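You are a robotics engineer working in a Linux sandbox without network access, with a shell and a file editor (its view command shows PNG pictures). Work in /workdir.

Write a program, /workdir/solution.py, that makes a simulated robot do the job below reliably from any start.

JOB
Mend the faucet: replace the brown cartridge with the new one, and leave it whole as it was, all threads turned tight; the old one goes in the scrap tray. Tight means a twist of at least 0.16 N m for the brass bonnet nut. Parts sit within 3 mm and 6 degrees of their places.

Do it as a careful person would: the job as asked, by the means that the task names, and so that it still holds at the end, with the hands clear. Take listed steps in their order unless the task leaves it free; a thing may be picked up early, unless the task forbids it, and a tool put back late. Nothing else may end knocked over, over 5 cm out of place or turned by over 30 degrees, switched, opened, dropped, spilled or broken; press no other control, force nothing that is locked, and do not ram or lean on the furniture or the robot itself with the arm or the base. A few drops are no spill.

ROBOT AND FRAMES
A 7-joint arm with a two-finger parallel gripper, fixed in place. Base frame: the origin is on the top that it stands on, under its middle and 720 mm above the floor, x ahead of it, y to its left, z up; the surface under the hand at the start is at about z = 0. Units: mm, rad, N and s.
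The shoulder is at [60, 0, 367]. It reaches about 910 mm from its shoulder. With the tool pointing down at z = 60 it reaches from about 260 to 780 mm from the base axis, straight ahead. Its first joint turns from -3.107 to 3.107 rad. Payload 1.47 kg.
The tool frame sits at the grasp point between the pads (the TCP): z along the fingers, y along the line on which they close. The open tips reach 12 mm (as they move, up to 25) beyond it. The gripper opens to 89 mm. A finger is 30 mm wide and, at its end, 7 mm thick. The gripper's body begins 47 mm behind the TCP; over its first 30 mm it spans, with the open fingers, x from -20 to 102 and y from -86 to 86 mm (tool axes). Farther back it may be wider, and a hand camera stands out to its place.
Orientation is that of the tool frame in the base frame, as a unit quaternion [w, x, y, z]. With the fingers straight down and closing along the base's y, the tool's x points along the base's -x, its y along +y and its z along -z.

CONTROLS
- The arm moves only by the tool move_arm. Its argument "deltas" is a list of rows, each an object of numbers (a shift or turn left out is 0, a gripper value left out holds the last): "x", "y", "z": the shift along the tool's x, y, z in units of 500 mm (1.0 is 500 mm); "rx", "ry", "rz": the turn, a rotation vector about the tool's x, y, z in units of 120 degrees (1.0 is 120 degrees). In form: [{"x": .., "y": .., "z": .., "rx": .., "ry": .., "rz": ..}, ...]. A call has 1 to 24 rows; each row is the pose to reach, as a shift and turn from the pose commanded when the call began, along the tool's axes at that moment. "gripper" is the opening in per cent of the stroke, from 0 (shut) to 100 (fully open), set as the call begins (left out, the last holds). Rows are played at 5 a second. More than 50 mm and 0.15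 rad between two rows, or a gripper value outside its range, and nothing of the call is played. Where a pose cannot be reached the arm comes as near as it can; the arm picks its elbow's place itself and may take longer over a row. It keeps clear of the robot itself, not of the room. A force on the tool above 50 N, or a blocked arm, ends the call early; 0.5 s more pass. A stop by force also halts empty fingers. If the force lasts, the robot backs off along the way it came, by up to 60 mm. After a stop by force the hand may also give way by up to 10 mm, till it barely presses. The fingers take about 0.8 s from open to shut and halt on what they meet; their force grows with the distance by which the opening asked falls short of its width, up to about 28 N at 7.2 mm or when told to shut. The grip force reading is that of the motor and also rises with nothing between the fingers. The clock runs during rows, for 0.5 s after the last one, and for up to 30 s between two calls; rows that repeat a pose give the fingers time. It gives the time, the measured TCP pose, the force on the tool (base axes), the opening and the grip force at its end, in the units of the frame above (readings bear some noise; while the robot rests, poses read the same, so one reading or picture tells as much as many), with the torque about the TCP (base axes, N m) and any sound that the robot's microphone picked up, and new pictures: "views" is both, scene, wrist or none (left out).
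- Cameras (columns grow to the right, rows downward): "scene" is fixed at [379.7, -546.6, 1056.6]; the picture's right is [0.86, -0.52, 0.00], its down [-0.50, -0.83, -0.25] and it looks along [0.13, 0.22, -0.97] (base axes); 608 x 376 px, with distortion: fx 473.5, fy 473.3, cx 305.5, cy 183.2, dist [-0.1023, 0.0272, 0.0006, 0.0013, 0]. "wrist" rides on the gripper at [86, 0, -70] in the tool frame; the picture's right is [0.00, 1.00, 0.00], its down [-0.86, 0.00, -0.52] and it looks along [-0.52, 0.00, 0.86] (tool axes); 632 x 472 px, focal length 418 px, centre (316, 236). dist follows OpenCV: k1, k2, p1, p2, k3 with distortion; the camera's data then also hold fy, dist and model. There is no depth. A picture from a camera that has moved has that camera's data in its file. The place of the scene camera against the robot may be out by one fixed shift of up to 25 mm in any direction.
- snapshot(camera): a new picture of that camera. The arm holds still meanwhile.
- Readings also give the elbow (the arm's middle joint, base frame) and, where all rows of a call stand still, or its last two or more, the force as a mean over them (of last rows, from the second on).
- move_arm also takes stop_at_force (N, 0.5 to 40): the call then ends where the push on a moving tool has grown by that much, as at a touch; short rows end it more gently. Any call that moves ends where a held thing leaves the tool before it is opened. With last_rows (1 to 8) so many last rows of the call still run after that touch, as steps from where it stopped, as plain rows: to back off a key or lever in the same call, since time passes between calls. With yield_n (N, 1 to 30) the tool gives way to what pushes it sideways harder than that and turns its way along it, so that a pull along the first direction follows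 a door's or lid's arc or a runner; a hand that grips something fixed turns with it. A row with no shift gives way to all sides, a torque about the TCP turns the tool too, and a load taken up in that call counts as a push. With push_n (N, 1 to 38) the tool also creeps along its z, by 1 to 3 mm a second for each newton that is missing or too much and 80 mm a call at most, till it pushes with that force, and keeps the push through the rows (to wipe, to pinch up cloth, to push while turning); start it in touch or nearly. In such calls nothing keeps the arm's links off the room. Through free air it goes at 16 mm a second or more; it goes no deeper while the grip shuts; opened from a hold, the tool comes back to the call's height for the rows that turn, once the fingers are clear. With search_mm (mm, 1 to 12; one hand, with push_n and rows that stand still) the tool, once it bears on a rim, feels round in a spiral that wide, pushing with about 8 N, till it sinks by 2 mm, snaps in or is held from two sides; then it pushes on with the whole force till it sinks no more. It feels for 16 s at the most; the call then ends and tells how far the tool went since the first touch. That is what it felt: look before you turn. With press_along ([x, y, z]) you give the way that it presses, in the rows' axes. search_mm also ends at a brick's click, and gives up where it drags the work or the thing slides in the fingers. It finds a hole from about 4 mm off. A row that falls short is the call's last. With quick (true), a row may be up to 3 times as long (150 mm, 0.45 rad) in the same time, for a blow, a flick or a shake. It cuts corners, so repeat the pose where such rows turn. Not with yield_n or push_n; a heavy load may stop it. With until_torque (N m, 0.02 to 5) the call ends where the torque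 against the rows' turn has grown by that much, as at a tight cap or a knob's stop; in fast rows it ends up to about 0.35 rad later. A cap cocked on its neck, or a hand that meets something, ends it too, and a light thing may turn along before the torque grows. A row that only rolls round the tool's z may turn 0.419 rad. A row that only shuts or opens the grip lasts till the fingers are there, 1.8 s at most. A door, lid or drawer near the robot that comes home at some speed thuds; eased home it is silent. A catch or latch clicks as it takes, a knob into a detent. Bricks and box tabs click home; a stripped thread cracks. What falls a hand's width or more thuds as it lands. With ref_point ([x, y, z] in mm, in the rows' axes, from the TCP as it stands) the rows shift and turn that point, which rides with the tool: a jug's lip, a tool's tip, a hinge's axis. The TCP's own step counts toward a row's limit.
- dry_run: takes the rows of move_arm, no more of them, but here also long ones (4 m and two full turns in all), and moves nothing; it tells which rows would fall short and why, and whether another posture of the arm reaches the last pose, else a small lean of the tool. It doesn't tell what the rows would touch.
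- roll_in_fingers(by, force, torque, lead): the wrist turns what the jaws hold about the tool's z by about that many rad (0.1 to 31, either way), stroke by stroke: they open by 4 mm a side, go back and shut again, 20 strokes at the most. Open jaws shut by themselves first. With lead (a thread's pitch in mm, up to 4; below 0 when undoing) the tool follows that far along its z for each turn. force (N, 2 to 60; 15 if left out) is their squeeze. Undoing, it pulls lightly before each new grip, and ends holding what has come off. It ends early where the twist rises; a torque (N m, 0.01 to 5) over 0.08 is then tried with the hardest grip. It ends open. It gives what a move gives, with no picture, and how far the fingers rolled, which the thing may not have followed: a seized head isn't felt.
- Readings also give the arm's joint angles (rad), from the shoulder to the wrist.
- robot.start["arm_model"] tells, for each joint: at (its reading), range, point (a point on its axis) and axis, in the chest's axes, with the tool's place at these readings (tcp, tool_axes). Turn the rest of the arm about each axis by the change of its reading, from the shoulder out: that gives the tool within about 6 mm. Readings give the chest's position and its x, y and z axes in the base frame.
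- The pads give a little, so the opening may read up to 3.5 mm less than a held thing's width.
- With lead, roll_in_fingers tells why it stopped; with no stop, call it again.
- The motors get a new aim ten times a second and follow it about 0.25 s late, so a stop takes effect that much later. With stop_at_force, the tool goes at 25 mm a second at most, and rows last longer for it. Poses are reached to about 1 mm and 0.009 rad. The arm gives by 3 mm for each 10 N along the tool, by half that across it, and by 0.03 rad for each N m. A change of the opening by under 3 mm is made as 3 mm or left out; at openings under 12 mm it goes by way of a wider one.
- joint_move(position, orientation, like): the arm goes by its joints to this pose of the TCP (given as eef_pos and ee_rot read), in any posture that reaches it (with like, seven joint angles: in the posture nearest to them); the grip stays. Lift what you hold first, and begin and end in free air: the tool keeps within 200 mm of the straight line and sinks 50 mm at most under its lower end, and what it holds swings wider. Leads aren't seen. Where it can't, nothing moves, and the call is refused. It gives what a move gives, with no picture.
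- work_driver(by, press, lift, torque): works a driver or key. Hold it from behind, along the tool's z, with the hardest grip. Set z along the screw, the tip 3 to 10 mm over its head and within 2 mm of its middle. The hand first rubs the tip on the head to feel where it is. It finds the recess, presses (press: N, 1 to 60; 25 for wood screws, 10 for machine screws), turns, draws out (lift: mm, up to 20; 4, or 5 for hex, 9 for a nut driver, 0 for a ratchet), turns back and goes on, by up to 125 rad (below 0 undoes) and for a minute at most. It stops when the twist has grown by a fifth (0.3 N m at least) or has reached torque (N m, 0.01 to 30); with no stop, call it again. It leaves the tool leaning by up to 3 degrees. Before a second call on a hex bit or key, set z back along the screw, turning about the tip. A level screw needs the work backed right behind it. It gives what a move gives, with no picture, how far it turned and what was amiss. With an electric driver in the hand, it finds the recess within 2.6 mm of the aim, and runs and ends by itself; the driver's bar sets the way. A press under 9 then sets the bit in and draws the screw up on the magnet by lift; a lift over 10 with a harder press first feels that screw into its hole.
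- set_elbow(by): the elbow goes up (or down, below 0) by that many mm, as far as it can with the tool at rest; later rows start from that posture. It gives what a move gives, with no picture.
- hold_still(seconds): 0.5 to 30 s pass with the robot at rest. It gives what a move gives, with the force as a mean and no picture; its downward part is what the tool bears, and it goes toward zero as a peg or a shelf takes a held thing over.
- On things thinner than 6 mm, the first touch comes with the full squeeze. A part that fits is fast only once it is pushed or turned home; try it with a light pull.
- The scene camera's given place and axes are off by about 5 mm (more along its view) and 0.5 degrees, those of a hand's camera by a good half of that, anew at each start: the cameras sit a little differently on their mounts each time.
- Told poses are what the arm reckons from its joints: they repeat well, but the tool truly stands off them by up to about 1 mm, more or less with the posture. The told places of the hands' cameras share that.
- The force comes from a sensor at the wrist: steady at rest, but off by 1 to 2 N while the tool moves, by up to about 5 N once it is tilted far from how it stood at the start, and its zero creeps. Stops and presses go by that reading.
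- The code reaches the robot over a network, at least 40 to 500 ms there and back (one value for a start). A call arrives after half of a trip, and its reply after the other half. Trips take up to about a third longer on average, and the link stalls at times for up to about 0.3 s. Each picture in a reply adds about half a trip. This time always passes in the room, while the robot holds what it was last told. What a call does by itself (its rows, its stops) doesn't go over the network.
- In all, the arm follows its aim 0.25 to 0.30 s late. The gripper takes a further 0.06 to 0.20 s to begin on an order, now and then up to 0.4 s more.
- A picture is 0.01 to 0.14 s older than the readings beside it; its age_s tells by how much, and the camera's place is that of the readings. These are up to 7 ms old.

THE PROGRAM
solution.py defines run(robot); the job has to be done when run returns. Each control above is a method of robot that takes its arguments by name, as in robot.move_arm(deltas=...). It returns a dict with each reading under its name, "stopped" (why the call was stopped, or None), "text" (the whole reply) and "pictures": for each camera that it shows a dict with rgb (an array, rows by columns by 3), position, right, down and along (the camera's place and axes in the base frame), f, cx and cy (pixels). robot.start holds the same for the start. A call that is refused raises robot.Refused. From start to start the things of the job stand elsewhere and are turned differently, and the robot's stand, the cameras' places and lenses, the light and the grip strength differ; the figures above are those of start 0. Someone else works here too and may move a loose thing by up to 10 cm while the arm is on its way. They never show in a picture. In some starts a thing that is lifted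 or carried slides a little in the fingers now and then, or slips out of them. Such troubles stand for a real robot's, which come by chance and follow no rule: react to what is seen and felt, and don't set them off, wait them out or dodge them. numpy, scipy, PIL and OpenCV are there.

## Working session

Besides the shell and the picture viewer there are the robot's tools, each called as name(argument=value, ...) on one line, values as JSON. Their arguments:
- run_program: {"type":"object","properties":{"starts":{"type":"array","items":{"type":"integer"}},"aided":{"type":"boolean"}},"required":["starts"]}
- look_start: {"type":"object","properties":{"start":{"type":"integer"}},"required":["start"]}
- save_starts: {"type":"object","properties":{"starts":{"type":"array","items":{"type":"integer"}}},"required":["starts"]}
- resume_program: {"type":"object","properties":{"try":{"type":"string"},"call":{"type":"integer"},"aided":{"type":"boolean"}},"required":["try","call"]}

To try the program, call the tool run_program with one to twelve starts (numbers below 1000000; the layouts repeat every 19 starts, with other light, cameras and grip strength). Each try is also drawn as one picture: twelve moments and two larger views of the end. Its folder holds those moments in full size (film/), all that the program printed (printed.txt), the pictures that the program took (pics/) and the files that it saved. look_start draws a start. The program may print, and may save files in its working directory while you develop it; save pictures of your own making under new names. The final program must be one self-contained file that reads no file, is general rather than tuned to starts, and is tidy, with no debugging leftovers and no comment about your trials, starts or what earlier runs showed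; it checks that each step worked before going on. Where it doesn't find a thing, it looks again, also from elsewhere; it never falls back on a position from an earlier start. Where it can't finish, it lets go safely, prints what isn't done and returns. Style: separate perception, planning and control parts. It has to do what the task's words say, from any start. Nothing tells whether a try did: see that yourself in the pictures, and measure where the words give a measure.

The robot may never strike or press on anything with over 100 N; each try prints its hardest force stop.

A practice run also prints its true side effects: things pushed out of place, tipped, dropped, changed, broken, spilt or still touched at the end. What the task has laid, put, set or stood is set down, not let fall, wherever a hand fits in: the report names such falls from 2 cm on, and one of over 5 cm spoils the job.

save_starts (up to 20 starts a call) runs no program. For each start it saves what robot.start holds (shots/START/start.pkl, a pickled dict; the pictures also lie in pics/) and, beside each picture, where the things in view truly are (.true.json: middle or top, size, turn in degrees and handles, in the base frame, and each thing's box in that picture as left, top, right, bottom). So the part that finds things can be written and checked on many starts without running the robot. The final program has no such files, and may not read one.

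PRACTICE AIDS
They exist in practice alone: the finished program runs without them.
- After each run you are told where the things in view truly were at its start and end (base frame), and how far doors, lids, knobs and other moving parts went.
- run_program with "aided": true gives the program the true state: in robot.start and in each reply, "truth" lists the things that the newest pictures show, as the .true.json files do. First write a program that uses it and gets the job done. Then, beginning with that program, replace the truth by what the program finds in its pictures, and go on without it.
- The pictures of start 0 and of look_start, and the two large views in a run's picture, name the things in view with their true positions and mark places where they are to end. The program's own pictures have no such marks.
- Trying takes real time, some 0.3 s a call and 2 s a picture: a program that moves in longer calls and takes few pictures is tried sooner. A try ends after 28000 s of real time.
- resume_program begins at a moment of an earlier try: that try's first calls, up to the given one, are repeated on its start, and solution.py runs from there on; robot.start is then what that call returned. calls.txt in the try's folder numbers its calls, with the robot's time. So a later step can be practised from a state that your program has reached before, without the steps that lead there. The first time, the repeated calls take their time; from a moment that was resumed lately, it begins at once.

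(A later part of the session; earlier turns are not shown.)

```bash
cd /workdir/dev; ls -la . ../runs; cat mk.sh; cat p0_head.py p1_parts.py
```

```text
.:
total 100
drwxr-xr-x 2 agent agent  4096 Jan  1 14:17 .
drwxr-xr-x 8 agent agent  4096 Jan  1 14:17 ..
-rw-r--r-- 1 agent agent  3794 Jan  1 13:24 base.py
-rw-r--r-- 1 agent agent 10357 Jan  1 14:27 d1.py
-rw-r--r-- 1 agent agent   714 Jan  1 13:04 e1.py
-rw-r--r-- 1 agent agent   717 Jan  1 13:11 e2.py
-rw-r--r-- 1 agent agent   926 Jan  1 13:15 e3.py
-rw-r--r-- 1 agent agent   827 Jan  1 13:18 e4.py
-rw-r--r-- 1 agent agent   411 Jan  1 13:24 e5.py
-rw-r--r-- 1 agent agent  1155 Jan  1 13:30 e6.py
-rw-r--r-- 1 agent agent  1408 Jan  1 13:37 e7.py
-rw-r--r-- 1 agent agent  1276 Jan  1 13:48 e8.py
-rw-r--r-- 1 agent agent  1232 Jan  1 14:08 e9.py
-rwxr-xr-x 1 agent agent    55 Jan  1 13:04 mk.sh
-rw-r--r-- 1 agent agent   920 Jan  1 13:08 mont.py
-rw-r--r-- 1 agent agent  2183 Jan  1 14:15 p0_head.py
-rw-r--r-- 1 agent agent  3243 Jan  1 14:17 p1_parts.py
-rw-r--r-- 1 agent agent  8444 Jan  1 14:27 p3_plan.py
-rw-r--r-- 1 agent agent  4729 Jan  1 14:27 p4_arm.py
-rwxr-xr-x 1 agent agent   219 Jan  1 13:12 pr.sh

../runs:
total 68
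drwxr-xr-x 17 agent agent 4096 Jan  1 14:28 .
drwxr-xr-x  8 agent agent 4096 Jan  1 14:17 ..
drwxr-xr-x  4 agent agent 4096 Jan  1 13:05 002_start0
drwxr-xr-x  4 agent agent 4096 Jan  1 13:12 003_start0
drwxr-xr-x  4 agent agent 4096 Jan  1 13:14 004_start0
drwxr-xr-x  4 agent agent 4096 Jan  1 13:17 005_start0
drwxr-xr-x  4 agent agent 4096 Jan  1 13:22 006_start0
drwxr-xr-x  4 agent agent 4096 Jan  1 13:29 007_start0
drwxr-xr-x  4 agent agent 4096 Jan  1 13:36 008_start0
drwxr-xr-x  4 agent agent 4096 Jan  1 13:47 009_start0
drwxr-xr-x  4 agent agent 4096 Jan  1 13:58 010_start0
drwxr-xr-x  4 agent agent 4096 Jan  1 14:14 011_start0
drwxr-xr-x  4 agent agent 4096 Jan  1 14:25 012_start3
drwxr-xr-x  4 agent agent 4096 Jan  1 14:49 013_start1
drwxr-xr-x  4 agent agent 4096 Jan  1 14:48 013_start18
drwxr-xr-x  4 agent agent 4096 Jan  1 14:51 013_start3
drwxr-xr-x  4 agent agent 4096 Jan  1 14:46 013_start5
#!/bin/bash
cd /workdir/dev; cat "$@" > ../solution.py
"""Replace the cartridge of a faucet: take the stack apart, swap the cartridge, build it up again."""
import math
from dataclasses import dataclass, field

import cv2
import numpy as np
from scipy.optimize import least_squares
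from scipy.spatial.transform import Rotation

# ======================================================================================
# Geometry helpers (mm, rad, base frame unless said otherwise)
# ======================================================================================

UP = np.array([0.0, 0.0, 1.0])


def unit(v):
    v = np.asarray(v, float)
    return v / np.maximum(np.linalg.norm(v, axis=-1, keepdims=True), 1e-9)


def wrap(angle):
    return (angle + math.pi) % (2 * math.pi) - math.pi


def at(xy, z):
    return np.array([xy[0], xy[1], z], float)


def toward(heading):
    return np.array([math.cos(heading), math.sin(heading)])


def heading_of(v):
    return math.atan2(v[1], v[0])


def spin(vector):
    return Rotation.from_rotvec(vector).as_matrix()


def apart(a, b):
    return float(np.hypot(a[0] - b[0], a[1] - b[1]))


def hand_axes(heading, lean=0.0):
    """Fingers down, the camera's side toward `heading`; `lean` swings the tips to that side."""
    c, s = math.cos(heading), math.sin(heading)
    return np.array([[c, s, 0], [s, -c, 0], [0, 0, -1.0]]) @ spin([0, lean, 0])


def heading_and_lean(axes):
    heading = math.atan2(axes[0, 1], -axes[1, 1])
    return heading, math.atan2(axes[2, 0], -axes[2, 2])


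# ======================================================================================
# The robot's dimensions
# ======================================================================================

SHOULDER = np.array([60.0, 0.0, 367.0])
FULL_OPENING = 88.8
CAMERA_PLACE = np.array([86.0, 0.0, -70.0])
CAMERA_SIGHT = unit([-0.518, 0.0, 0.855])
TOP_DOWN_LEAN = 0.545


def tip_reach(opening):
    """How far the finger tips stand beyond the TCP."""
    return float(np.interp(opening, [0, 15, 25, 35, 45, 55, 70, 89], [24.3, 25.2, 25.3, 24.6, 23.6, 21.8, 18.7, 12.3]))


def bearing(xy):
    return heading_of(np.asarray(xy)[:2] - SHOULDER[:2])


def radius(xy):
    return apart(xy, SHOULDER)


# ======================================================================================
# The things of the job
# ======================================================================================

MAT_Z = 12.0
MAT_HALF = np.array([150.0, 400.0])
PLATE_HALF = np.array([65.0, 75.0])
PLATE_Z = 32.0
TRAY_HALF = np.array([65.0, 50.0])
TRAY_FLOOR_Z = 16.0
TRAY_RIM_Z = 37.0
COLLAR_Z = 111.0
STEM_Z = 174.0
LEVER_LENGTH = 75.0


@dataclass(frozen=True)
class Part:
    """A turned part. Heights count from its foot."""
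    name: str
    height: float
    width: float
    seat_z: float       # its foot, when it sits in the faucet
    grip_width: float
    tip_height: float   # where the finger tips go
    opening: float      # the jaws' opening around it


LEVER = Part("lever", 23.0, 32.0, 160.0, 32.0, 2.5, 52.0)
DOME = Part("dome", 56.5, 50.0, 99.0, 50.0, 24.0, 70.0)
RING = Part("limit ring", 8.0, 28.0, 140.0, 28.0, 1.2, 44.0)
NUT = Part("bonnet nut", 37.0, 42.0, 103.0, 42.0, 13.0, 60.0)
WASHER = Part("washer", 5.0, 29.0, 131.0, 29.0, 0.6, 44.0)
OLD = Part("old cartridge", 79.0, 25.0, 95.0, 25.0, 20.0, 44.0)
NEW = Part("new cartridge", 79.0, 25.0, 95.0, 16.0, 37.0, 40.0)


@dataclass
class Pose:
    """Where a part is: the middle of its foot, its axis and the way its front (the lever's arm) points."""
    foot: np.ndarray
    up: np.ndarray = field(default_factory=UP.copy)
    front: np.ndarray = field(default_factory=lambda: np.array([1.0, 0.0, 0.0]))

    def moved(self, axes, origin):
        return Pose(axes @ self.foot + origin, axes @ self.up, axes @ self.front)

    def within(self, axes, origin):
        return self.moved(axes.T, -axes.T @ origin)

    def point(self, height):
        return self.foot + height * self.up

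    @property
    def tilt(self):
        return math.acos(float(np.clip(self.up[2], -1, 1)))


def standing(xy, z, heading=0.0):
    return Pose(at(xy, z), UP.copy(), at(toward(heading), 0))


@dataclass
class Slab:
    """A level rectangle; its first half size runs along `heading`."""
    middle: np.ndarray
    heading: float
    half: np.ndarray
    top: float
    rounding: float = 0.0

    def local(self, points):
        c, s = toward(self.heading)
        return (np.asarray(points, float)[..., :2] - self.middle[:2]) @ np.array([[c, -s], [s, c]])

    def place(self, local):
        c, s = toward(self.heading)
        return np.asarray(local, float) @ np.array([[c, s], [-s, c]]) + self.middle[:2]

    def outside(self, points):
        """Distance from the outline, seen from above; negative inside."""
        d = np.abs(self.local(points)) - self.half + self.rounding
        return np.linalg.norm(np.maximum(d, 0), axis=-1) + np.minimum(d.max(axis=-1), 0) - self.rounding

    def gap(self, points):
        side, above = self.outside(points), points[..., 2] - self.top
        return np.where((side > 0) & (above > 0), np.hypot(side, above), np.maximum(side, above))


def post(xy, size, top):
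    return Slab(np.asarray(xy, float)[:2], 0.0, np.array([size, size]), top, size)


def bar(a, b, size, top):
    a, b = np.asarray(a, float)[:2], np.asarray(b, float)[:2]
    return Slab((a + b) / 2, heading_of(b - a), np.array([apart(a, b) / 2 + size, size]), top, size)
```

```bash
cd /workdir/dev; cat p3_plan.py p4_arm.py
```

```text
# ======================================================================================
# Planning
# ======================================================================================

def hand_points(opening):
    """Points on the outside of the hand, in the tool frame."""
    tip, half = tip_reach(opening), opening / 2
    points = []
    for side in (-1, 1):
        for x in (-15, 0, 15):
            for out, z in ((0, tip), (7, tip), (0, tip - 18), (11, tip - 18), (22, tip - 35), (32, -35), (40, -50)):
                points.append([x, side * (half + out), z])
    points += [[x, y, -50] for x in (-22, 0, 22) for y in (-40, -20, 0, 20, 40)]
    points += [[x, y, z] for x in (45, 65, 85, 105) for y in (-45, -22, 0, 22, 45) for z in (-47, -85)]
    points += [[118, y, z] for y in (-45, 0, 45) for z in (-75, -120)]
    for z in (-85, -130, -180, -240, -300):
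        points += [[50 * math.cos(a), 62 * math.sin(a), z] for a in np.arange(12) * math.pi / 6]
    return np.array(points, float)


def reachable(place, axes):
    """Whether the wrist lies in the arm's comfortable range for this pose of the TCP."""
    finger = axes[:, 2]
    knee = place - 247.0 * finger
    outward = at(toward(bearing(knee)), 0)
    wrist = knee - 76.0 * unit(outward - finger * (outward @ finger))
    return np.linalg.norm(wrist - SHOULDER) < 642.0 and radius(knee) > 215.0


def headings(xy, step=0.2, span=2.2):
    """Headings of the hand that keep the wrist roll off its limits, the most natural first."""
    turns = sorted(np.arange(-span, span + 1e-6, step), key=abs)
    return [bearing(xy) + turn for turn in turns]


def grip_pose(part, pose, heading, lean=0.0):
    """TCP and axes for gripping an upright part."""
    axes = hand_axes(heading, lean)
    if lean == 0.0:
        return pose.point(part.tip_height) + tip_reach(part.grip_width) * UP, axes
    height = max(part.height * 0.3, 4.0 + 10.0 * math.cos(lean) + 15.0 * abs(math.sin(lean)))
    return pose.point(height) - (tip_reach(part.width) - 10.0) * axes[:, 2], axes


def hand_for(held, pose, heading):
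    """TCP and axes that bring a part, which lies at `held` in the tool frame, upright to `pose`."""
    axes = hand_axes(heading, math.atan2(held.up[0], -held.up[2]))
    return pose.foot - axes @ held.foot, axes


class Bench:
    """What stands where, and which poses of the hand keep clear of it."""

    def __init__(self, mat, plate, tray):
        self.mat = mat          # its heading points away from the instruction card
        self.plate = plate      # its heading points along the spout
        self.tray = tray
        self.axis = plate.middle.copy()
        self.loose = {}
        self.stack = [OLD, WASHER, NUT, RING, DOME, LEVER]

    def seat(self, part):
        return standing(self.axis, part.seat_z, self.plate.heading)

    def footprint(self, part, pose):
        top = max(pose.foot[2], pose.point(part.height)[2]) + part.width / 2 * math.sin(pose.tilt)
        blocks = [bar(pose.foot, pose.point(part.height), part.width / 2, top)]
        if part is LEVER:
            blocks.append(bar(pose.foot, pose.foot + pose.front * (LEVER_LENGTH - 8), 11.0, top))
        return blocks

    def obstacles(self, but=None):
        spout = toward(self.plate.heading)
        blocks = [self.plate, self.tray, post(self.axis, 28.0, COLLAR_Z),
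                  bar(self.axis, self.axis + 108.0 * spout, 13.0, 92.0)]
        for part in self.stack:
            if part is not but:
                blocks += self.footprint(part, self.seat(part))
        for part, pose in self.loose.items():
            if part is not but:
                blocks += self.footprint(part, pose)
        return blocks

    def surround_gap(self, points):
        """Distance to the leaning card behind the mat and to whatever stands beyond its far end."""
        local = self.mat.local(points)
        behind = -local[..., 0] - MAT_HALF[0] - 12.0
        card = np.maximum(points[..., 2] * 0.454 - behind * 0.891, points[..., 2] - 268.0)
        far = -np.sign(self.mat.local(SHOULDER)[1]) * local[..., 1] - MAT_HALF[1]
        rim = np.maximum(5.0 - far, points[..., 2] - 62.0)
        heap = np.maximum(35.0 - far, points[..., 2] - 120.0)
        return np.minimum(card, np.minimum(rim, heap))

    def gap(self, points, blocks):
        return float(min(self.surround_gap(points).min(), *(block.gap(points).min() for block in blocks)))

    def clearance(self, place, axes, opening, but=None):
        return self.gap(hand_points(opening) @ axes.T + place, self.obstacles(but))

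    def choose_grip(self, part, pose, near=None):
        """The heading and lean with which the hand has the most room around an upright part."""
        options = []
        for lean in (0.0, 0.3, 0.5, 0.65, 0.8):
            choice = headings(pose.foot, span=2.2 if lean == 0.0 else 0.8)
            if part is LEVER:
                choice = [heading_of(pose.front), heading_of(-pose.front)]
            for heading in choice:
                place, axes = grip_pose(part, pose, heading, lean)
                roll = abs(wrap(heading - bearing(place)))
                if roll < 2.6 and reachable(place, axes):
                    room = min(self.clearance(place, axes, part.opening, part), 20.0)
                    detour = roll if near is None else abs(wrap(heading - near))
                    options.append((room - 2.0 * detour - 25.0 * lean, room, heading, lean))
        return max(options)[1:] if options else None

    def choose_spot(self, part, held, start):
        """A free place on the mat near `start`, with room for the hand: (pose, heading)."""
        blocks = self.obstacles(part)
        grid = np.array([[u, v] for u in np.arange(-105, 106, 15) for v in np.arange(-355, 356, 15)], float)
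        spots = self.mat.place(grid)
        reach = np.linalg.norm(spots - SHOULDER[:2], axis=1)
        free = np.min([block.outside(spots) for block in blocks], axis=0) - part.width / 2
        cost = np.linalg.norm(spots - start[:2], axis=1) + 8.0 * np.maximum(55.0 - free, 0)
        hand = hand_points(part.opening)
        best = None
        for i in [i for i in np.argsort(cost) if 275.0 < reach[i] < 660.0 and free[i] > 15.0][:120]:
            if best and best[0] < cost[i]:
                break
            for heading in headings(spots[i], step=0.4, span=1.6):
                pose = standing(spots[i], MAT_Z, heading)
                place, axes = hand_for(held, pose, heading)
                points = hand @ axes.T + place
                if part is LEVER:
                    tip = pose.foot + pose.front * (LEVER_LENGTH + 15.0)
                    if self.mat.outside(tip) > 0:
                        continue
                    points = np.vstack([points, np.linspace(pose.foot, tip, 5)])
                if reachable(place, axes):
                    cramped = max(28.0 - self.gap(points, blocks), 0)
                    total = cost[i] + 25.0 * cramped + 10.0 * abs(wrap(heading - bearing(place)))
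                    if best is None or total < best[0]:
                        best = (total, pose, heading)
        return best and best[1:]

    def crossing_height(self, start, end, opening, load, but=None):
        """The lowest TCP height at which hand and load pass over everything between two poses."""
        local = np.vstack([hand_points(opening)] + ([load] if load is not None else []))
        swept = np.vstack([local @ axes.T + at(place, 0) for place, axes in sweep(start, end, 20.0, 0.2)])
        blocks = self.obstacles(but)
        height = max(start[0][2], end[0][2])
        while height < 420.0 and self.gap(swept + height * UP, blocks) < 14.0:
            height += 10.0
        return height


def sweep(start, end, step, turn_step, wrist_roll=0.0):
    """Poses along a straight line, with the wrist rolling the way round that its last joint allows."""
    (p0, axes0), (p1, axes1) = start, end
    (h0, lean0), (h1, lean1) = heading_and_lean(axes0), heading_and_lean(axes1)
    turn = wrap(h1 - h0)
    if abs(turn) > 0.05:
        wound = wrap(h0 - bearing(p0) + wrist_roll) - wrist_roll
        turn = wrap(bearing(p1) - bearing(p0)) + wrap(h1 - bearing(p1)) - wound
    count = max(1, math.ceil(max(np.linalg.norm(p1 - p0) / step, math.hypot(turn, lean1 - lean0) / turn_step)))
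    return [(p0 + (p1 - p0) * t, hand_axes(h0 + turn * t, lean0 + (lean1 - lean0) * t))
            for t in np.linspace(0, 1, count + 1)]


# ======================================================================================
# Control: the arm
# ======================================================================================

class Trouble(Exception):
    """A step cannot be done."""


class Arm:
    """Moves in base-frame poses, and keeps track of the pose that was commanded."""

    def __init__(self, robot):
        self.robot = robot
        self.read(robot.start)
        self.resync()

    def read(self, reply):
        self.reply = reply
        self.place = np.array(reply["eef_pos"], float)
        w, x, y, z = reply["ee_rot"]
        self.axes = Rotation.from_quat([x, y, z, w]).as_matrix()
        self.opening = float(reply["width"])
        self.wrist_roll = float(reply["joint angles"][6])
        self.force = np.array(reply.get("mean force", reply["contact_force"]), float)
        self.stopped = reply["stopped"]
        self.heard = str(reply.get("heard", ""))

    def resync(self, sag=0.0):
        """Take the measured pose for the commanded one, which is not known after some stops."""
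        self.aim = self.place - sag * UP
        self.aim_axes = self.axes.copy()
        self.readings = 0

    def learn(self):
        """Blend a reading taken in free air into the estimate of the commanded pose."""
        self.readings += 1
        gain = max(1.0 / self.readings, 0.25)
        self.aim = self.aim + gain * (self.place - self.aim)
        self.aim_axes = spin(gain * Rotation.from_matrix(self.axes @ self.aim_axes.T).as_rotvec()) @ self.aim_axes

    def rows(self, poses):
        rows = []
        for place, axes in poses:
            shift = self.aim_axes.T @ (place - self.aim) / 500.0
            turn = Rotation.from_matrix(self.aim_axes.T @ axes).as_rotvec() / math.radians(120)
            rows.append(dict(zip(("x", "y", "z", "rx", "ry", "rz"), map(float, [*shift, *turn]))))
        return rows

    def play(self, poses, opening=None, look=False, **options):
        """Run through poses; False if the arm was stopped on the way."""
        if opening is not None:
            options["gripper"] = float(np.clip(100.0 * opening / FULL_OPENING, 0, 100))
        while poses:
            batch, poses = poses[:22], poses[22:]
            if look and not poses:
                options["views"] = "wrist"
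            self.read(self.robot.move_arm(deltas=self.rows(batch), **options))
            if self.stopped:
                way = batch[-1][0] - self.aim
                if "row's line" in self.stopped and np.linalg.norm(np.cross(unit(way), self.place - self.aim)) < 3.0:
                    self.aim = self.aim + unit(way) * ((self.place - self.aim) @ unit(way))
                else:
                    self.resync()
                return False
            self.aim, self.aim_axes = batch[-1]
        return True

    def move(self, *goals, step=45.0, rest=0, free=True, **options):
        poses, start, roll = [], (self.aim, self.aim_axes), self.wrist_roll
        for goal in goals:
            poses += sweep(start, goal, step, 0.14, roll)[1:]
            if abs(wrap(heading_and_lean(goal[1])[0] - heading_and_lean(start[1])[0])) > 0.05:
                roll = 0.0
            start = goal
        done = self.play(poses + poses[-1:] * rest, **options)
        if done and free:
            self.learn()
        return done

    def shift(self, by, step=45.0, rest=0, **options):
        """Move in a straight line, with the hand's axes just as they are."""
        by = np.asarray(by, float)
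        count = max(1, math.ceil(np.linalg.norm(by) / step))
        poses = [(self.aim + by * (i + 1) / count, self.aim_axes) for i in range(count)]
        return self.play(poses + poses[-1:] * rest, **options)

    def jaws(self, opening, **options):
        self.shift([0, 0, 0], opening=opening, rest=0 if opening == 0 else 2, **options)

    def feel(self, by, force=3.0):
        """Creep until something pushes back; True at a touch."""
        return not self.shift(by, step=4.0, stop_at_force=force) and "force" in self.stopped

    def press(self, force, seconds, **options):
        """Push down with a force, then take the load off again. Gives the height reached."""
        self.play([(self.aim, self.aim_axes)] * round(seconds * 5), push_n=force, **options)
        self.resync(sag=0.3 * max(self.force[2], 0.0))
        height, heard, stopped = self.place[2], self.heard, self.stopped
        self.shift(self.place - self.aim)
        self.heard, self.stopped = heard, stopped
        return height

    def roll(self, **options):
        self.read(self.robot.roll_in_fingers(**options))
        self.resync()

    def raise_elbow(self):
        self.read(self.robot.set_elbow(by=150))
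```

```bash
cd /workdir/dev; cat d1.py; cat mont.py; cat pr.sh
```

```text
import pickle, re
NAMES={LEVER:'chrome faucet lever',DOME:'chrome dome cover',RING:'red limit ring',NUT:'brass bonnet nut',WASHER:'white thrust washer',OLD:'brown cartridge',NEW:'new cartridge'}
class Spy:
    def __init__(s,robot): s.r=robot; s.start=robot.start; s.Refused=robot.Refused; s.n=0; s.tag=''; s.T={}; s.shots=[]; s.note(robot.start)
    def note(s,o):
        s.seen={}
        for t in o.get('truth') or []:
            if 'centre' in t or t['name'] not in s.T or 'top' in s.T[t['name']]: s.T[t['name']]=t
            s.seen[t['name']]=t
        if o.get('pictures'):
            pics={k:{**v,'rgb':cv2.imencode('.png',v['rgb'])[1]} for k,v in o['pictures'].items()}
            s.shots.append(dict(tag=s.tag,call=s.n,pictures=pics,truth=o.get('truth'),**{k:o.get(k) for k in('eef_pos','ee_rot','width')}))
    def __getattr__(s,name):
        def f(**k):
            o=getattr(s.r,name)(**k); s.n+=1
            if o.get('pictures'): s.note(o)
            if 'eef_pos' in o:
                ex=[l for l in o['text'].split('\n') if not l.startswith('joints allow') and l.split(':')[0] not in ('time','eef_pos','ee_rot','contact_force','moment','width','grasp_force','joint angles','elbow','chest position','chest axes','mean force')]
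                s.log.write(f"{s.n} {s.tag} {name} { {a:b for a,b in k.items() if a!='deltas'} } t{o['time']} p{o['eef_pos']} F{o['contact_force']} M{o['moment']} w{o['width']} g{o['grasp_force']} q{o['joint angles']} {ex}\n"); s.log.flush()
            return o
        return f
    log=open('log.txt','w')
    def save(s): pickle.dump(s.shots,open('shots.pkl','wb'))
def tr(spy,part):
    t=spy.T.get(NAMES[part]); return t and (t['centre'],t['yaw'],t['tilt'],t['foot_top_z'],NAMES[part] in spy.seen)
def run(robot):
    spy=Spy(robot)
    try: job(spy)
    except Trouble as e: print('TROUBLE',e)
    finally: spy.save()
def job(spy):
    arm=Arm(spy); T=spy.T
    def tpose(part):
        t=T[NAMES[part]]; c=np.array(t['centre']); h=math.radians(t['yaw']-90)
        if part is LEVER: c[:2]-=29.7*toward(h)
        return standing(c,MAT_Z if t['foot_top_z'][0]<14 else t['foot_top_z'][0],h)
    def view(target,dist,heading=None,lean=TOP_DOWN_LEAN):
        axes=hand_axes(bearing(target) if heading is None else heading,lean)
        return target-axes@(CAMERA_SIGHT*dist+CAMERA_PLACE),axes
    d=np.array(T['chrome dome cover']['centre']); n=np.array(T['new cartridge']['centre'])
    arm.shift([0,0,max(0,400-arm.place[2])])
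    spy.tag='survey'
    for p in (d+(n-d)*0.9,(n+d)/2,d):
        arm.move(view(at(p,12),430),rest=2,look=True)
    b=T['faucet parts board']; h=math.radians(b['yaw']-90)
    mat=Slab(np.array(b['centre'][:2]),h,MAT_HALF,MAT_Z)
    if mat.local(SHOULDER)[0]>0: mat.heading+=math.pi
    t=T['scrap tray']; tray=Slab(np.array(t.get('centre',t.get('top'))[:2]),math.radians(t['yaw']),TRAY_HALF,TRAY_RIM_Z)
    bench=Bench(mat,Slab(d[:2],math.radians(T['faucet body']['yaw']-90),PLATE_HALF,PLATE_Z),tray)
    bench.loose[NEW]=tpose(NEW)
    H=bench.plate.heading
    spy.tag='calib'
    for hh,z in ((-1.6,230),(0,300),(1.6,230)):
        arm.move((at(bench.axis,z),hand_axes(bearing(bench.axis)+hh)),rest=2,look=True)
    state=dict(held=None,part=None)
    def lost(part):
        spy.tag='lost '+part.name
        print('LOST',part.name,arm.place,arm.opening,arm.stopped,arm.heard)
        p=arm.place.copy()
        arm.shift([0,0,0],rest=5,look=True); print(tr(spy,part),arm.heard)
        arm.move((at(p,max(p[2],300)),arm.aim_axes),opening=88)
        arm.move(view(at(p,12),430),rest=2,views='both'); print(tr(spy,part))
        arm.move(view(at(bench.axis,12),430),rest=2,views='both'); print(tr(spy,part))
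        raise Trouble('lost')
    def ok(res):
        part=state['part']
        if part and arm.opening<part.grip_width-5: lost(part)
        if not res: print('STOP',spy.tag,arm.stopped,arm.opening); raise Trouble('stop')
    def travel(place,axes,opening=None,**k):
        part,held=state['part'],state['held']; load=None
        if part:
            load=np.array([held.foot+[part.width/2*math.cos(a),part.width/2*math.sin(a),0] for a in np.arange(8)*math.pi/4])
            if part is LEVER: load=np.vstack([load,held.foot+[75,0,-15],held.foot+[45,0,-15]])
        z=bench.crossing_height((arm.aim,arm.aim_axes),(place,axes),max(arm.opening,opening or 0),load,part)
        ok(arm.move((at(arm.aim,z),arm.aim_axes),(at(place,z),axes),(place,axes),opening=opening,rest=1,**k))
    def rel(part):
        t=T[NAMES[part]]; 
        return np.round(arm.axes.T@(np.array(t['centre'])-arm.place),1),t['tilt'],NAMES[part] in spy.seen
    def take(part,pose,heading,lean=0.0,loose=False):
        for i in range(3):
            spy.tag='hover '+part.name
            place,axes=grip_pose(part,pose,heading,lean)
            rise=max(part.height-part.tip_height+20,45) if loose else STEM_Z+35-part.seat_z-part.tip_height
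            travel(place+UP*rise,axes,part.opening,look=True)
            if not loose: break
            new=tpose(part)
            if apart(new.foot,pose.foot)>3: print('MOVED',part.name,pose.foot,new.foot,tr(spy,part))
            far=apart(new.foot,pose.foot)>6
            if apart(new.foot,pose.foot)>1.2: pose=new; bench.loose[part]=pose
            if not far: break
            _,heading,lean=bench.choose_grip(part,pose,heading)
        place,axes=grip_pose(part,pose,heading,lean)
        ok(arm.move((place+UP*rise,axes),(place,axes),step=15,rest=1))
        spy.tag='grip '+part.name
        arm.jaws(0,look=True); print('grip',part.name,arm.opening,arm.reply['grasp_force'],arm.force,rel(part))
        if abs(arm.opening-(part.grip_width if not lean else 25))>2: raise Trouble('grip')
        state.update(part=part,held=pose.within(arm.axes,arm.place)); state['held'].foot[1]=0
        bench.loose.pop(part,None)
        if part in bench.stack: bench.stack.remove(part)
    def pull(part):
        spy.tag='lift '+part.name
        F=[]
        if part in (DOME,OLD):
            for i in range(4 if part is not OLD else 6):
                arm.shift([0,0,2.0],rest=2); F.append((round(float(arm.force[2]),1),round(float(arm.place[2]),1),arm.heard))
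            print('  pull',F)
        z=arm.aim[2]+ (COLLAR_Z if part is OLD else STEM_Z)+15-(state['held'].moved(arm.axes,arm.place).foot[2])
        ok(arm.move((at(arm.aim,z+5),arm.aim_axes),step=15,rest=1,look=True)); print('  lifted',rel(part),arm.heard)
        if T[NAMES[part]]['foot_top_z'][0]<(COLLAR_Z if part is OLD else STEM_Z)+2: raise Trouble('not clear')
    def put(part,pose,heading):
        spy.tag='carry '+part.name
        place,axes=hand_for(state['held'],pose,heading)
        travel(place+UP*(30 if part is OLD else 15),axes,look=True); print('  carried',rel(part),arm.heard)
        arm.feel([0,0,-22 if part is not OLD else -37]); ok(True); print('  touch',round(arm.place[2]-place[2],1))
        spy.tag='put '+part.name
        arm.jaws(part.opening); state.update(part=None)
        arm.shift([0,0,max(part.height-part.tip_height+20,45)],step=25,rest=1,look=True); print('  put',np.round(pose.foot),tr(spy,part))
        bench.loose[part]=pose
    def park(part):
        pose,heading=bench.choose_spot(part,state['held'],arm.place); put(part,pose,heading)
    for part in (LEVER,DOME,RING,NUT,WASHER,OLD):
        take(part,bench.seat(part),H)
        if part is NUT:
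            spy.tag='unscrew'
            for i in range(3):
                arm.roll(by=-30,force=30,lead=-1.5); print('  roll',arm.reply.get('fingers rolled'),arm.place,arm.stopped)
                if arm.opening<45: break
            state['held']=Pose(np.array([0,0,tip_reach(42)+NUT.tip_height]),-UP)
        pull(part)
        if part is NUT:
            ok(arm.move((arm.aim,hand_axes(H)))); print('  q',arm.reply['joint angles'])
        if part is OLD:
            t=T['scrap tray']; c=np.array(t.get('centre',t.get('top'))[:2])
            if apart(c,tray.middle)>3: print('MOVED tray',c,tray.middle)
            if radius(c)>690: c=c-toward(bearing(c))*15
            put(part,standing(c,TRAY_FLOOR_Z),bearing(c))
        else: park(part)
    for part in (NEW,WASHER,NUT,RING,DOME,LEVER):
        pose=bench.loose[part]; room,heading,lean=bench.choose_grip(part,pose); print(part.name,'room',round(room),'lean',lean)
        take(part,pose,heading,lean,True)
        if lean:
            ok(arm.shift([0,0,20],step=10)); park(part); pose=bench.loose[part]=tpose(part); room,heading,lean=bench.choose_grip(part,pose); take(part,pose,heading,lean,True)
        ok(arm.shift([0,0,20],step=10))
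        spy.tag='bring '+part.name
        seat=bench.seat(part); place,axes=hand_for(state['held'],seat,H)
        top=(COLLAR_Z if part is NEW else STEM_Z)+12-part.seat_z
        travel(place+UP*top,axes,look=True); print('  brought',rel(part),arm.heard)
        if apart(T['faucet body']['centre'],bench.axis+27*toward(H))>2: print('MOVED faucet',T['faucet body'])
        spy.tag='fit '+part.name
        ok(arm.move((place+UP*(top-8),axes),rest=1)); print('  pre',np.round(arm.place-place,1)); arm.feel([0,0,-top+4]); ok(True); print('  touch',np.round(arm.place-place,1))
        if arm.place[2]-place[2]>{NEW:14,NUT:8}.get(part,3):
            z=arm.press(8,2,search_mm=3); print('  search',np.round(arm.place-place,1),arm.stopped)
        if part is NEW:
            for f in (10,18,26):
                z=arm.press(f,2); print('  press',f,round(z-place[2],1),arm.heard)
        if part is NUT:
            for i in range(2):
                arm.roll(by=31,force=30,lead=1.5,torque=0.25); print('  roll',arm.reply.get('fingers rolled'),arm.place,arm.stopped,arm.heard)
                if arm.stopped: break
        arm.jaws(part.opening); state.update(part=None); bench.stack.append(part)
        spy.tag='fitted '+part.name
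        arm.move((at(arm.aim,STEM_Z+45),arm.aim_axes),step=25)
        arm.move((at(bench.axis,STEM_Z+45),hand_axes(H)),rest=1,look=True); print('  fitted',tr(spy,part))
        if part is DOME:
            arm.jaws(18); arm.feel([0,0,-45]); print('  top',arm.place)
            for f in (8,14,20,26):
                z=arm.press(f,1.6); print('  press',f,z,arm.heard)
                if arm.heard: break
            arm.move((at(bench.axis,STEM_Z+45),hand_axes(H)),rest=1,look=True); print('  fitted',tr(spy,part))
    arm.shift([0,0,80])
import sys
from PIL import Image, ImageDraw
# mont.py out cols [crop=l,t,r,b] [scale=s] files...
out=sys.argv[1]; cols=int(sys.argv[2]); crop=None; sc=1; rot=0; ims=[]
for f in sys.argv[3:]:
    if f.startswith('crop='): crop=None if f=='crop=' else tuple(map(int,f[5:].split(',')))
    elif f.startswith('scale='): sc=float(f[6:])
    elif f.startswith('rot='): rot=int(f[4:])
    else:
        im=Image.open(f).convert('RGB')
        if crop: im=im.crop(crop)
        if rot: im=im.rotate(rot)
        im=im.resize((int(im.width*sc),int(im.height*sc)),Image.BICUBIC if sc>1 else Image.LANCZOS)
        ImageDraw.Draw(im).text((3,3),'/'.join(x for x in f.split('/')[-3:] if x!='pics')[-28:],fill=(255,0,255))
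        ims.append(im)
w=max(i.width for i in ims); h=max(i.height for i in ims)
M=Image.new('RGB',(w*cols,h*((len(ims)+cols-1)//cols)))
for i,im in enumerate(ims): M.paste(im,(i%cols*w,i//cols*h))
M.save(out)
#!/bin/bash
d=$(ls -d /workdir/runs/* | tail -1); echo $d; ls $d/pics | grep png | tr '\n' ' '; echo; tail -1 $d/calls.txt; sed -e 's/q \[[^]]*\]//' -e 's/,\? \?"joints allow[^"]*"//' $d/printed.txt | cut -c1-${1:-260}
```

```bash
cd /workdir; ls runs/013_start1 runs/013_start1/pics | head -150 | tr '\n' ' '; python3 -c "
import pickle
S=pickle.load(open('runs/013_start1/shots.pkl','rb'))
for i,s in enumerate(S): print(i,s['tag'],s['call'],list(s['pictures']),s['eef_pos'],s['width'])
print({k:v for k,v in S[5]['pictures']['wrist'].items() if k!='rgb'})
for t in S[5]['truth']: print(t)
"
```

```text
runs/013_start1: calls.txt film film.png log.txt pics printed.txt shots.pkl solution.py  runs/013_start1/pics: 000_scene.json 000_scene.png 000_wrist.json 000_wrist.png 004_wrist.json 004_wrist.png 005_wrist.json 005_wrist.png 006_wrist.json 006_wrist.png 008_wrist.json 008_wrist.png 009_wrist.json 009_wrist.png 011_wrist.json 011_wrist.png 012_wrist.json 012_wrist.png 015_wrist.json 015_wrist.png 016_wrist.json 016_wrist.png 018_wrist.json 018_wrist.png 022_wrist.json 022_wrist.png 023_wrist.json 023_wrist.png 026_wrist.json 026_wrist.png 032_wrist.json 032_wrist.png 034_wrist.json 034_wrist.png 038_wrist.json 038_wrist.png 039_wrist.json 039_wrist.png 042_wrist.json 042_wrist.png 043_wrist.json 043_wrist.png 045_wrist.json 045_wrist.png 049_wrist.json 049_wrist.png 050_wrist.json 050_wrist.png 053_wrist.json 053_wrist.png 058_wrist.json 058_wrist.png 061_wrist.json 061_wrist.png 065_wrist.json 065_wrist.png 066_wrist.json 066_wrist.png 069_wrist.json 069_wrist.png 070_wrist.json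 070_wrist.png 071_wrist.json 071_wrist.png 075_wrist.json 075_wrist.png 076_wrist.json 076_wrist.png 078_wrist.json 078_wrist.png 086_wrist.json 086_wrist.png 087_wrist.json 087_wrist.png 091_wrist.json 091_wrist.png 092_wrist.json 092_wrist.png 094_wrist.json 094_wrist.png 096_wrist.json 096_wrist.png 109_wrist.json 109_wrist.png 110_wrist.json 110_wrist.png 112_wrist.json 112_wrist.png 114_wrist.json 114_wrist.png 123_wrist.json 123_wrist.png 124_wrist.json 124_wrist.png 126_wrist.json 126_wrist.png 128_wrist.json 128_wrist.png 141_wrist.json 141_wrist.png 142_wrist.json 142_wrist.png 144_wrist.json 144_wrist.png 146_wrist.json 146_wrist.png 151_wrist.json 151_wrist.png 153_wrist.json 153_wrist.png 155_wrist.json 155_wrist.png 157_wrist.json 157_wrist.png 162_wrist.json 162_wrist.png 170_wrist.json 170_wrist.png 171_wrist.json 171_wrist.png 173_wrist.json 173_wrist.png 175_wrist.json 175_wrist.png 183_wrist.json 183_wrist.png 0  0 ['scene', 'wrist'] [-16.7, -420.6, 403.8] 88.8
1 survey 3 ['wrist'] [653.1, -166.5, 337.1] 88.8
2 survey 4 ['wrist'] [444.0, -200.9, 337.4] 88.8
3 survey 5 ['wrist'] [193.5, -237.8, 338.6] 88.8
4 calib 6 ['wrist'] [212.3, -271.7, 230.9] 88.8
5 calib 7 ['wrist'] [211.8, -271.4, 300.0] 88.8
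6 calib 8 ['wrist'] [211.7, -270.9, 230.0] 88.8
7 hover lever 9 ['wrist'] [212.3, -270.9, 233.9] 52.1
8 grip lever 11 ['wrist'] [211.9, -271.3, 187.6] 32.1
9 lift lever 12 ['wrist'] [212.1, -270.7, 221.9] 32.1
10 carry lever 13 ['wrist'] [352.1, -220.1, 54.6] 32.1
11 put lever 16 ['wrist'] [351.8, -220.8, 85.9] 52.4
12 hover dome 17 ['wrist'] [211.0, -271.3, 231.6] 70.5
13 grip dome 19 ['wrist'] [211.9, -271.7, 146.5] 50.0
14 lift dome 24 ['wrist'] [212.7, -271.4, 241.6] 50.0
15 carry dome 25 ['wrist'] [325.6, -401.3, 74.9] 50.0
16 put dome 28 ['wrist'] [325.2, -401.2, 111.4] 69.9
17 hover limit ring 29 ['wrist'] [212.9, -271.3, 233.6] 44.0
18 grip limit ring 31 ['wrist'] [211.4, -270.9, 166.3] 28.1
19 lift limit ring 32 ['wrist'] [212.0, -271.0, 220.4] 28.1
20 carry limit ring 33 ['wrist'] [114.2, -404.5, 53.4] 28.1
21 put limit ring 36 ['wrist'] [114.8, -403.4, 83.2] 44.0
22 hover bonnet nut 37 ['wrist'] [212.5, -270.7, 233.1] 59.9
23 grip bonnet nut 39 ['wrist'] [211.9, -270.9, 140.1] 42.1
24 lift bonnet nut 42 ['wrist'] [212.2, -270.7, 230.9] 42.1
25 carry bonnet nut 45 ['wrist'] [414.8, -354.4, 63.6] 41.6
26 put bonnet nut 48 ['wrist'] [414.0, -354.7, 95.8] 59.9
27 hover washer 49 ['wrist'] [212.1, -271.0, 233.8] 44.0
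28 grip washer 51 ['wrist'] [211.6, -271.3, 157.3] 28.9
29 lift washer 52 ['wrist'] [211.9, -271.2, 219.9] 28.9
30 carry washer 53 ['wrist'] [456.8, -189.1, 52.8] 28.9
31 put washer 56 ['wrist'] [456.2, -188.5, 82.9] 44.0
32 hover old cartridge 57 ['wrist'] [211.8, -270.7, 235.1] 44.0
33 grip old cartridge 59 ['wrist'] [211.7, -270.9, 140.6] 24.8
34 lift old cartridge 66 ['wrist'] [212.0, -271.1, 178.4] 24.8
35 carry old cartridge 67 ['wrist'] [587.3, -371.0, 91.3] 24.8
36 put old cartridge 70 ['wrist'] [587.3, -371.0, 140.2] 44.3
37 hover new cartridge 71 ['wrist'] [742.5, -166.2, 136.1] 39.7
38 grip new cartridge 73 ['wrist'] [741.9, -166.2, 74.0] 15.9
39 bring new cartridge 75 ['wrist'] [211.8, -271.4, 184.2] 15.9
40 fitted new cartridge 86 ['wrist'] [211.3, -271.6, 219.0] 39.7
41 hover washer 87 ['wrist'] [455.8, -189.1, 81.5] 43.5
42 grip washer 89 ['wrist'] [456.1, -188.6, 37.7] 28.9
43 bring washer 91 ['wrist'] [212.0, -270.3, 212.1] 28.9
44 fitted washer 98 ['wrist'] [212.0, -271.2, 218.2] 44.0
45 hover bonnet nut 99 ['wrist'] [413.5, -353.9, 92.7] 59.9
46 grip bonnet nut 101 ['wrist'] [413.6, -354.2, 48.2] 41.6
47 bring bonnet nut 103 ['wrist'] [210.9, -270.3, 222.0] 41.6
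48 fitted bonnet nut 112 ['wrist'] [212.5, -271.9, 218.8] 58.9
49 hover limit ring 113 ['wrist'] [114.0, -404.2, 82.7] 44.0
50 grip limit ring 115 ['wrist'] [114.5, -403.5, 37.8] 28.1
51 bring limit ring 117 ['wrist'] [212.2, -270.3, 211.9] 28.1
52 fitted limit ring 122 ['wrist'] [212.2, -271.5, 219.2] 44.0
53 hover dome 123 ['wrist'] [324.6, -400.4, 110.8] 69.9
54 grip dome 125 ['wrist'] [325.8, -401.1, 59.1] 50.0
55 bring dome 127 ['wrist'] [212.5, -270.4, 232.5] 50.0
56 fitted dome 132 ['wrist'] [212.1, -270.7, 218.8] 69.9
57 fitted dome 139 ['wrist'] [211.2, -270.4, 217.6] 17.6
58 hover lever 140 ['wrist'] [351.5, -219.9, 83.9] 51.6
59 grip lever 142 ['wrist'] [350.5, -220.3, 39.2] 32.1
60 bring lever 144 ['wrist'] [212.3, -270.5, 213.4] 32.1
61 fitted lever 151 ['wrist'] [212.1, -270.8, 219.0] 52.4
{'position': array([ 253.5, -347.3,  370.8]), 'right': array([-8.737e-01, -4.865e-01,  7.000e-04]), 'down': array([-0.4167,  0.7491,  0.515 ]), 'along': array([-0.251 ,  0.4496, -0.8572]), 'f': 417.7, 'cx': 316.0, 'cy': 236.0, 'age_s': 0.081}
{'name': 'faucet body', 'centre': [218.0, -298.0, 62.0], 'size': [150.0, 185.0, 99.0], 'yaw': 12.0, 'tilt': 0, 'foot_top_z': [12.0, 111.0]}
{'name': 'new cartridge', 'centre': [742.0, -166.0, 52.0], 'size': [25.0, 25.0, 79.0], 'yaw': 132.0, 'tilt': 0, 'foot_top_z': [12.0, 91.0]}
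{'name': 'chrome faucet lever', 'centre': [218.0, -300.0, 169.0], 'size': [32.0, 91.0, 23.0], 'yaw': 12.0, 'tilt': 5, 'foot_top_z': [154.0, 185.0]}
{'name': 'chrome dome cover', 'centre': [212.0, -271.0, 127.0], 'size': [50.0, 50.0, 56.0], 'yaw': 12.0, 'tilt': 0, 'foot_top_z': [99.0, 156.0]}
{'name': 'scrap tray', 'top': [588.0, -371.0, 16.0], 'size': [120.0, 90.0], 'yaw': 151.0}
{'name': 'faucet parts board', 'centre': [468.0, -293.0, 6.0], 'size': [800.0, 300.0, 12.0], 'yaw': 1.0, 'tilt': 0, 'foot_top_z': [0.0, 12.0]}
{'name': 'leaflet', 'centre': [470.0, -18.0, 133.0], 'size': [420.0, 193.0, 265.0], 'yaw': 0.0, 'tilt': 0, 'foot_top_z': [0.0, 265.0]}
```

View /workdir/start0/pics/000_scene.png

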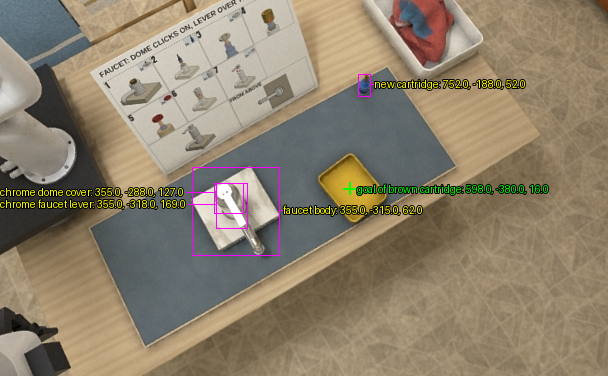

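```bash
cd /workdir/dev; cat > data.py <<'EOF'
import pickle, cv2, numpy as np
def load(run):
    S=pickle.load(open(f'/workdir/runs/{run}/shots.pkl','rb'))
    for s in S:
        for k,v in s['pictures'].items():
            v['rgb']=cv2.imdecode(v['rgb'],cv2.IMREAD_COLOR)
    return S
def sheet(ims,cols,out,labels=None,scale=1):
    ims=[np.ascontiguousarray(i if i.ndim==3 else np.dstack([i]*3)) for i in ims]
    if scale!=1: ims=[cv2.resize(i,None,fx=scale,fy=scale,interpolation=cv2.INTER_AREA if scale<1 else cv2.INTER_CUBIC) for i in ims]
    h=max(i.shape[0] for i in ims); w=max(i.shape[1] for i in ims)
    M=np.zeros((h*((len(ims)+cols-1)//cols),w*cols,3),np.uint8)
    for n,i in enumerate(ims):
        i=np.clip(i,0,255).astype(np.uint8).copy()
        if labels: cv2.putText(i,str(labels[n]),(3,12),cv2.FONT_HERSHEY_SIMPLEX,0.42,(255,0,255),1,cv2.LINE_AA)
        M[n//cols*h:n//cols*h+i.shape[0],n%cols*w:n%cols*w+i.shape[1]]=i
    cv2.imwrite(out,M[...,::-1])
EOF
python3 -c "
from data import *
S=load('013_start1')
idx=[1,2,3,4,5,6,7,8,9,10,11,12]
sheet([S[i]['pictures']['wrist']['rgb'] for i in idx],3,'/tmp/a.png',[S[i]['tag'] for i in idx])
"
```

```text
(no output)
```

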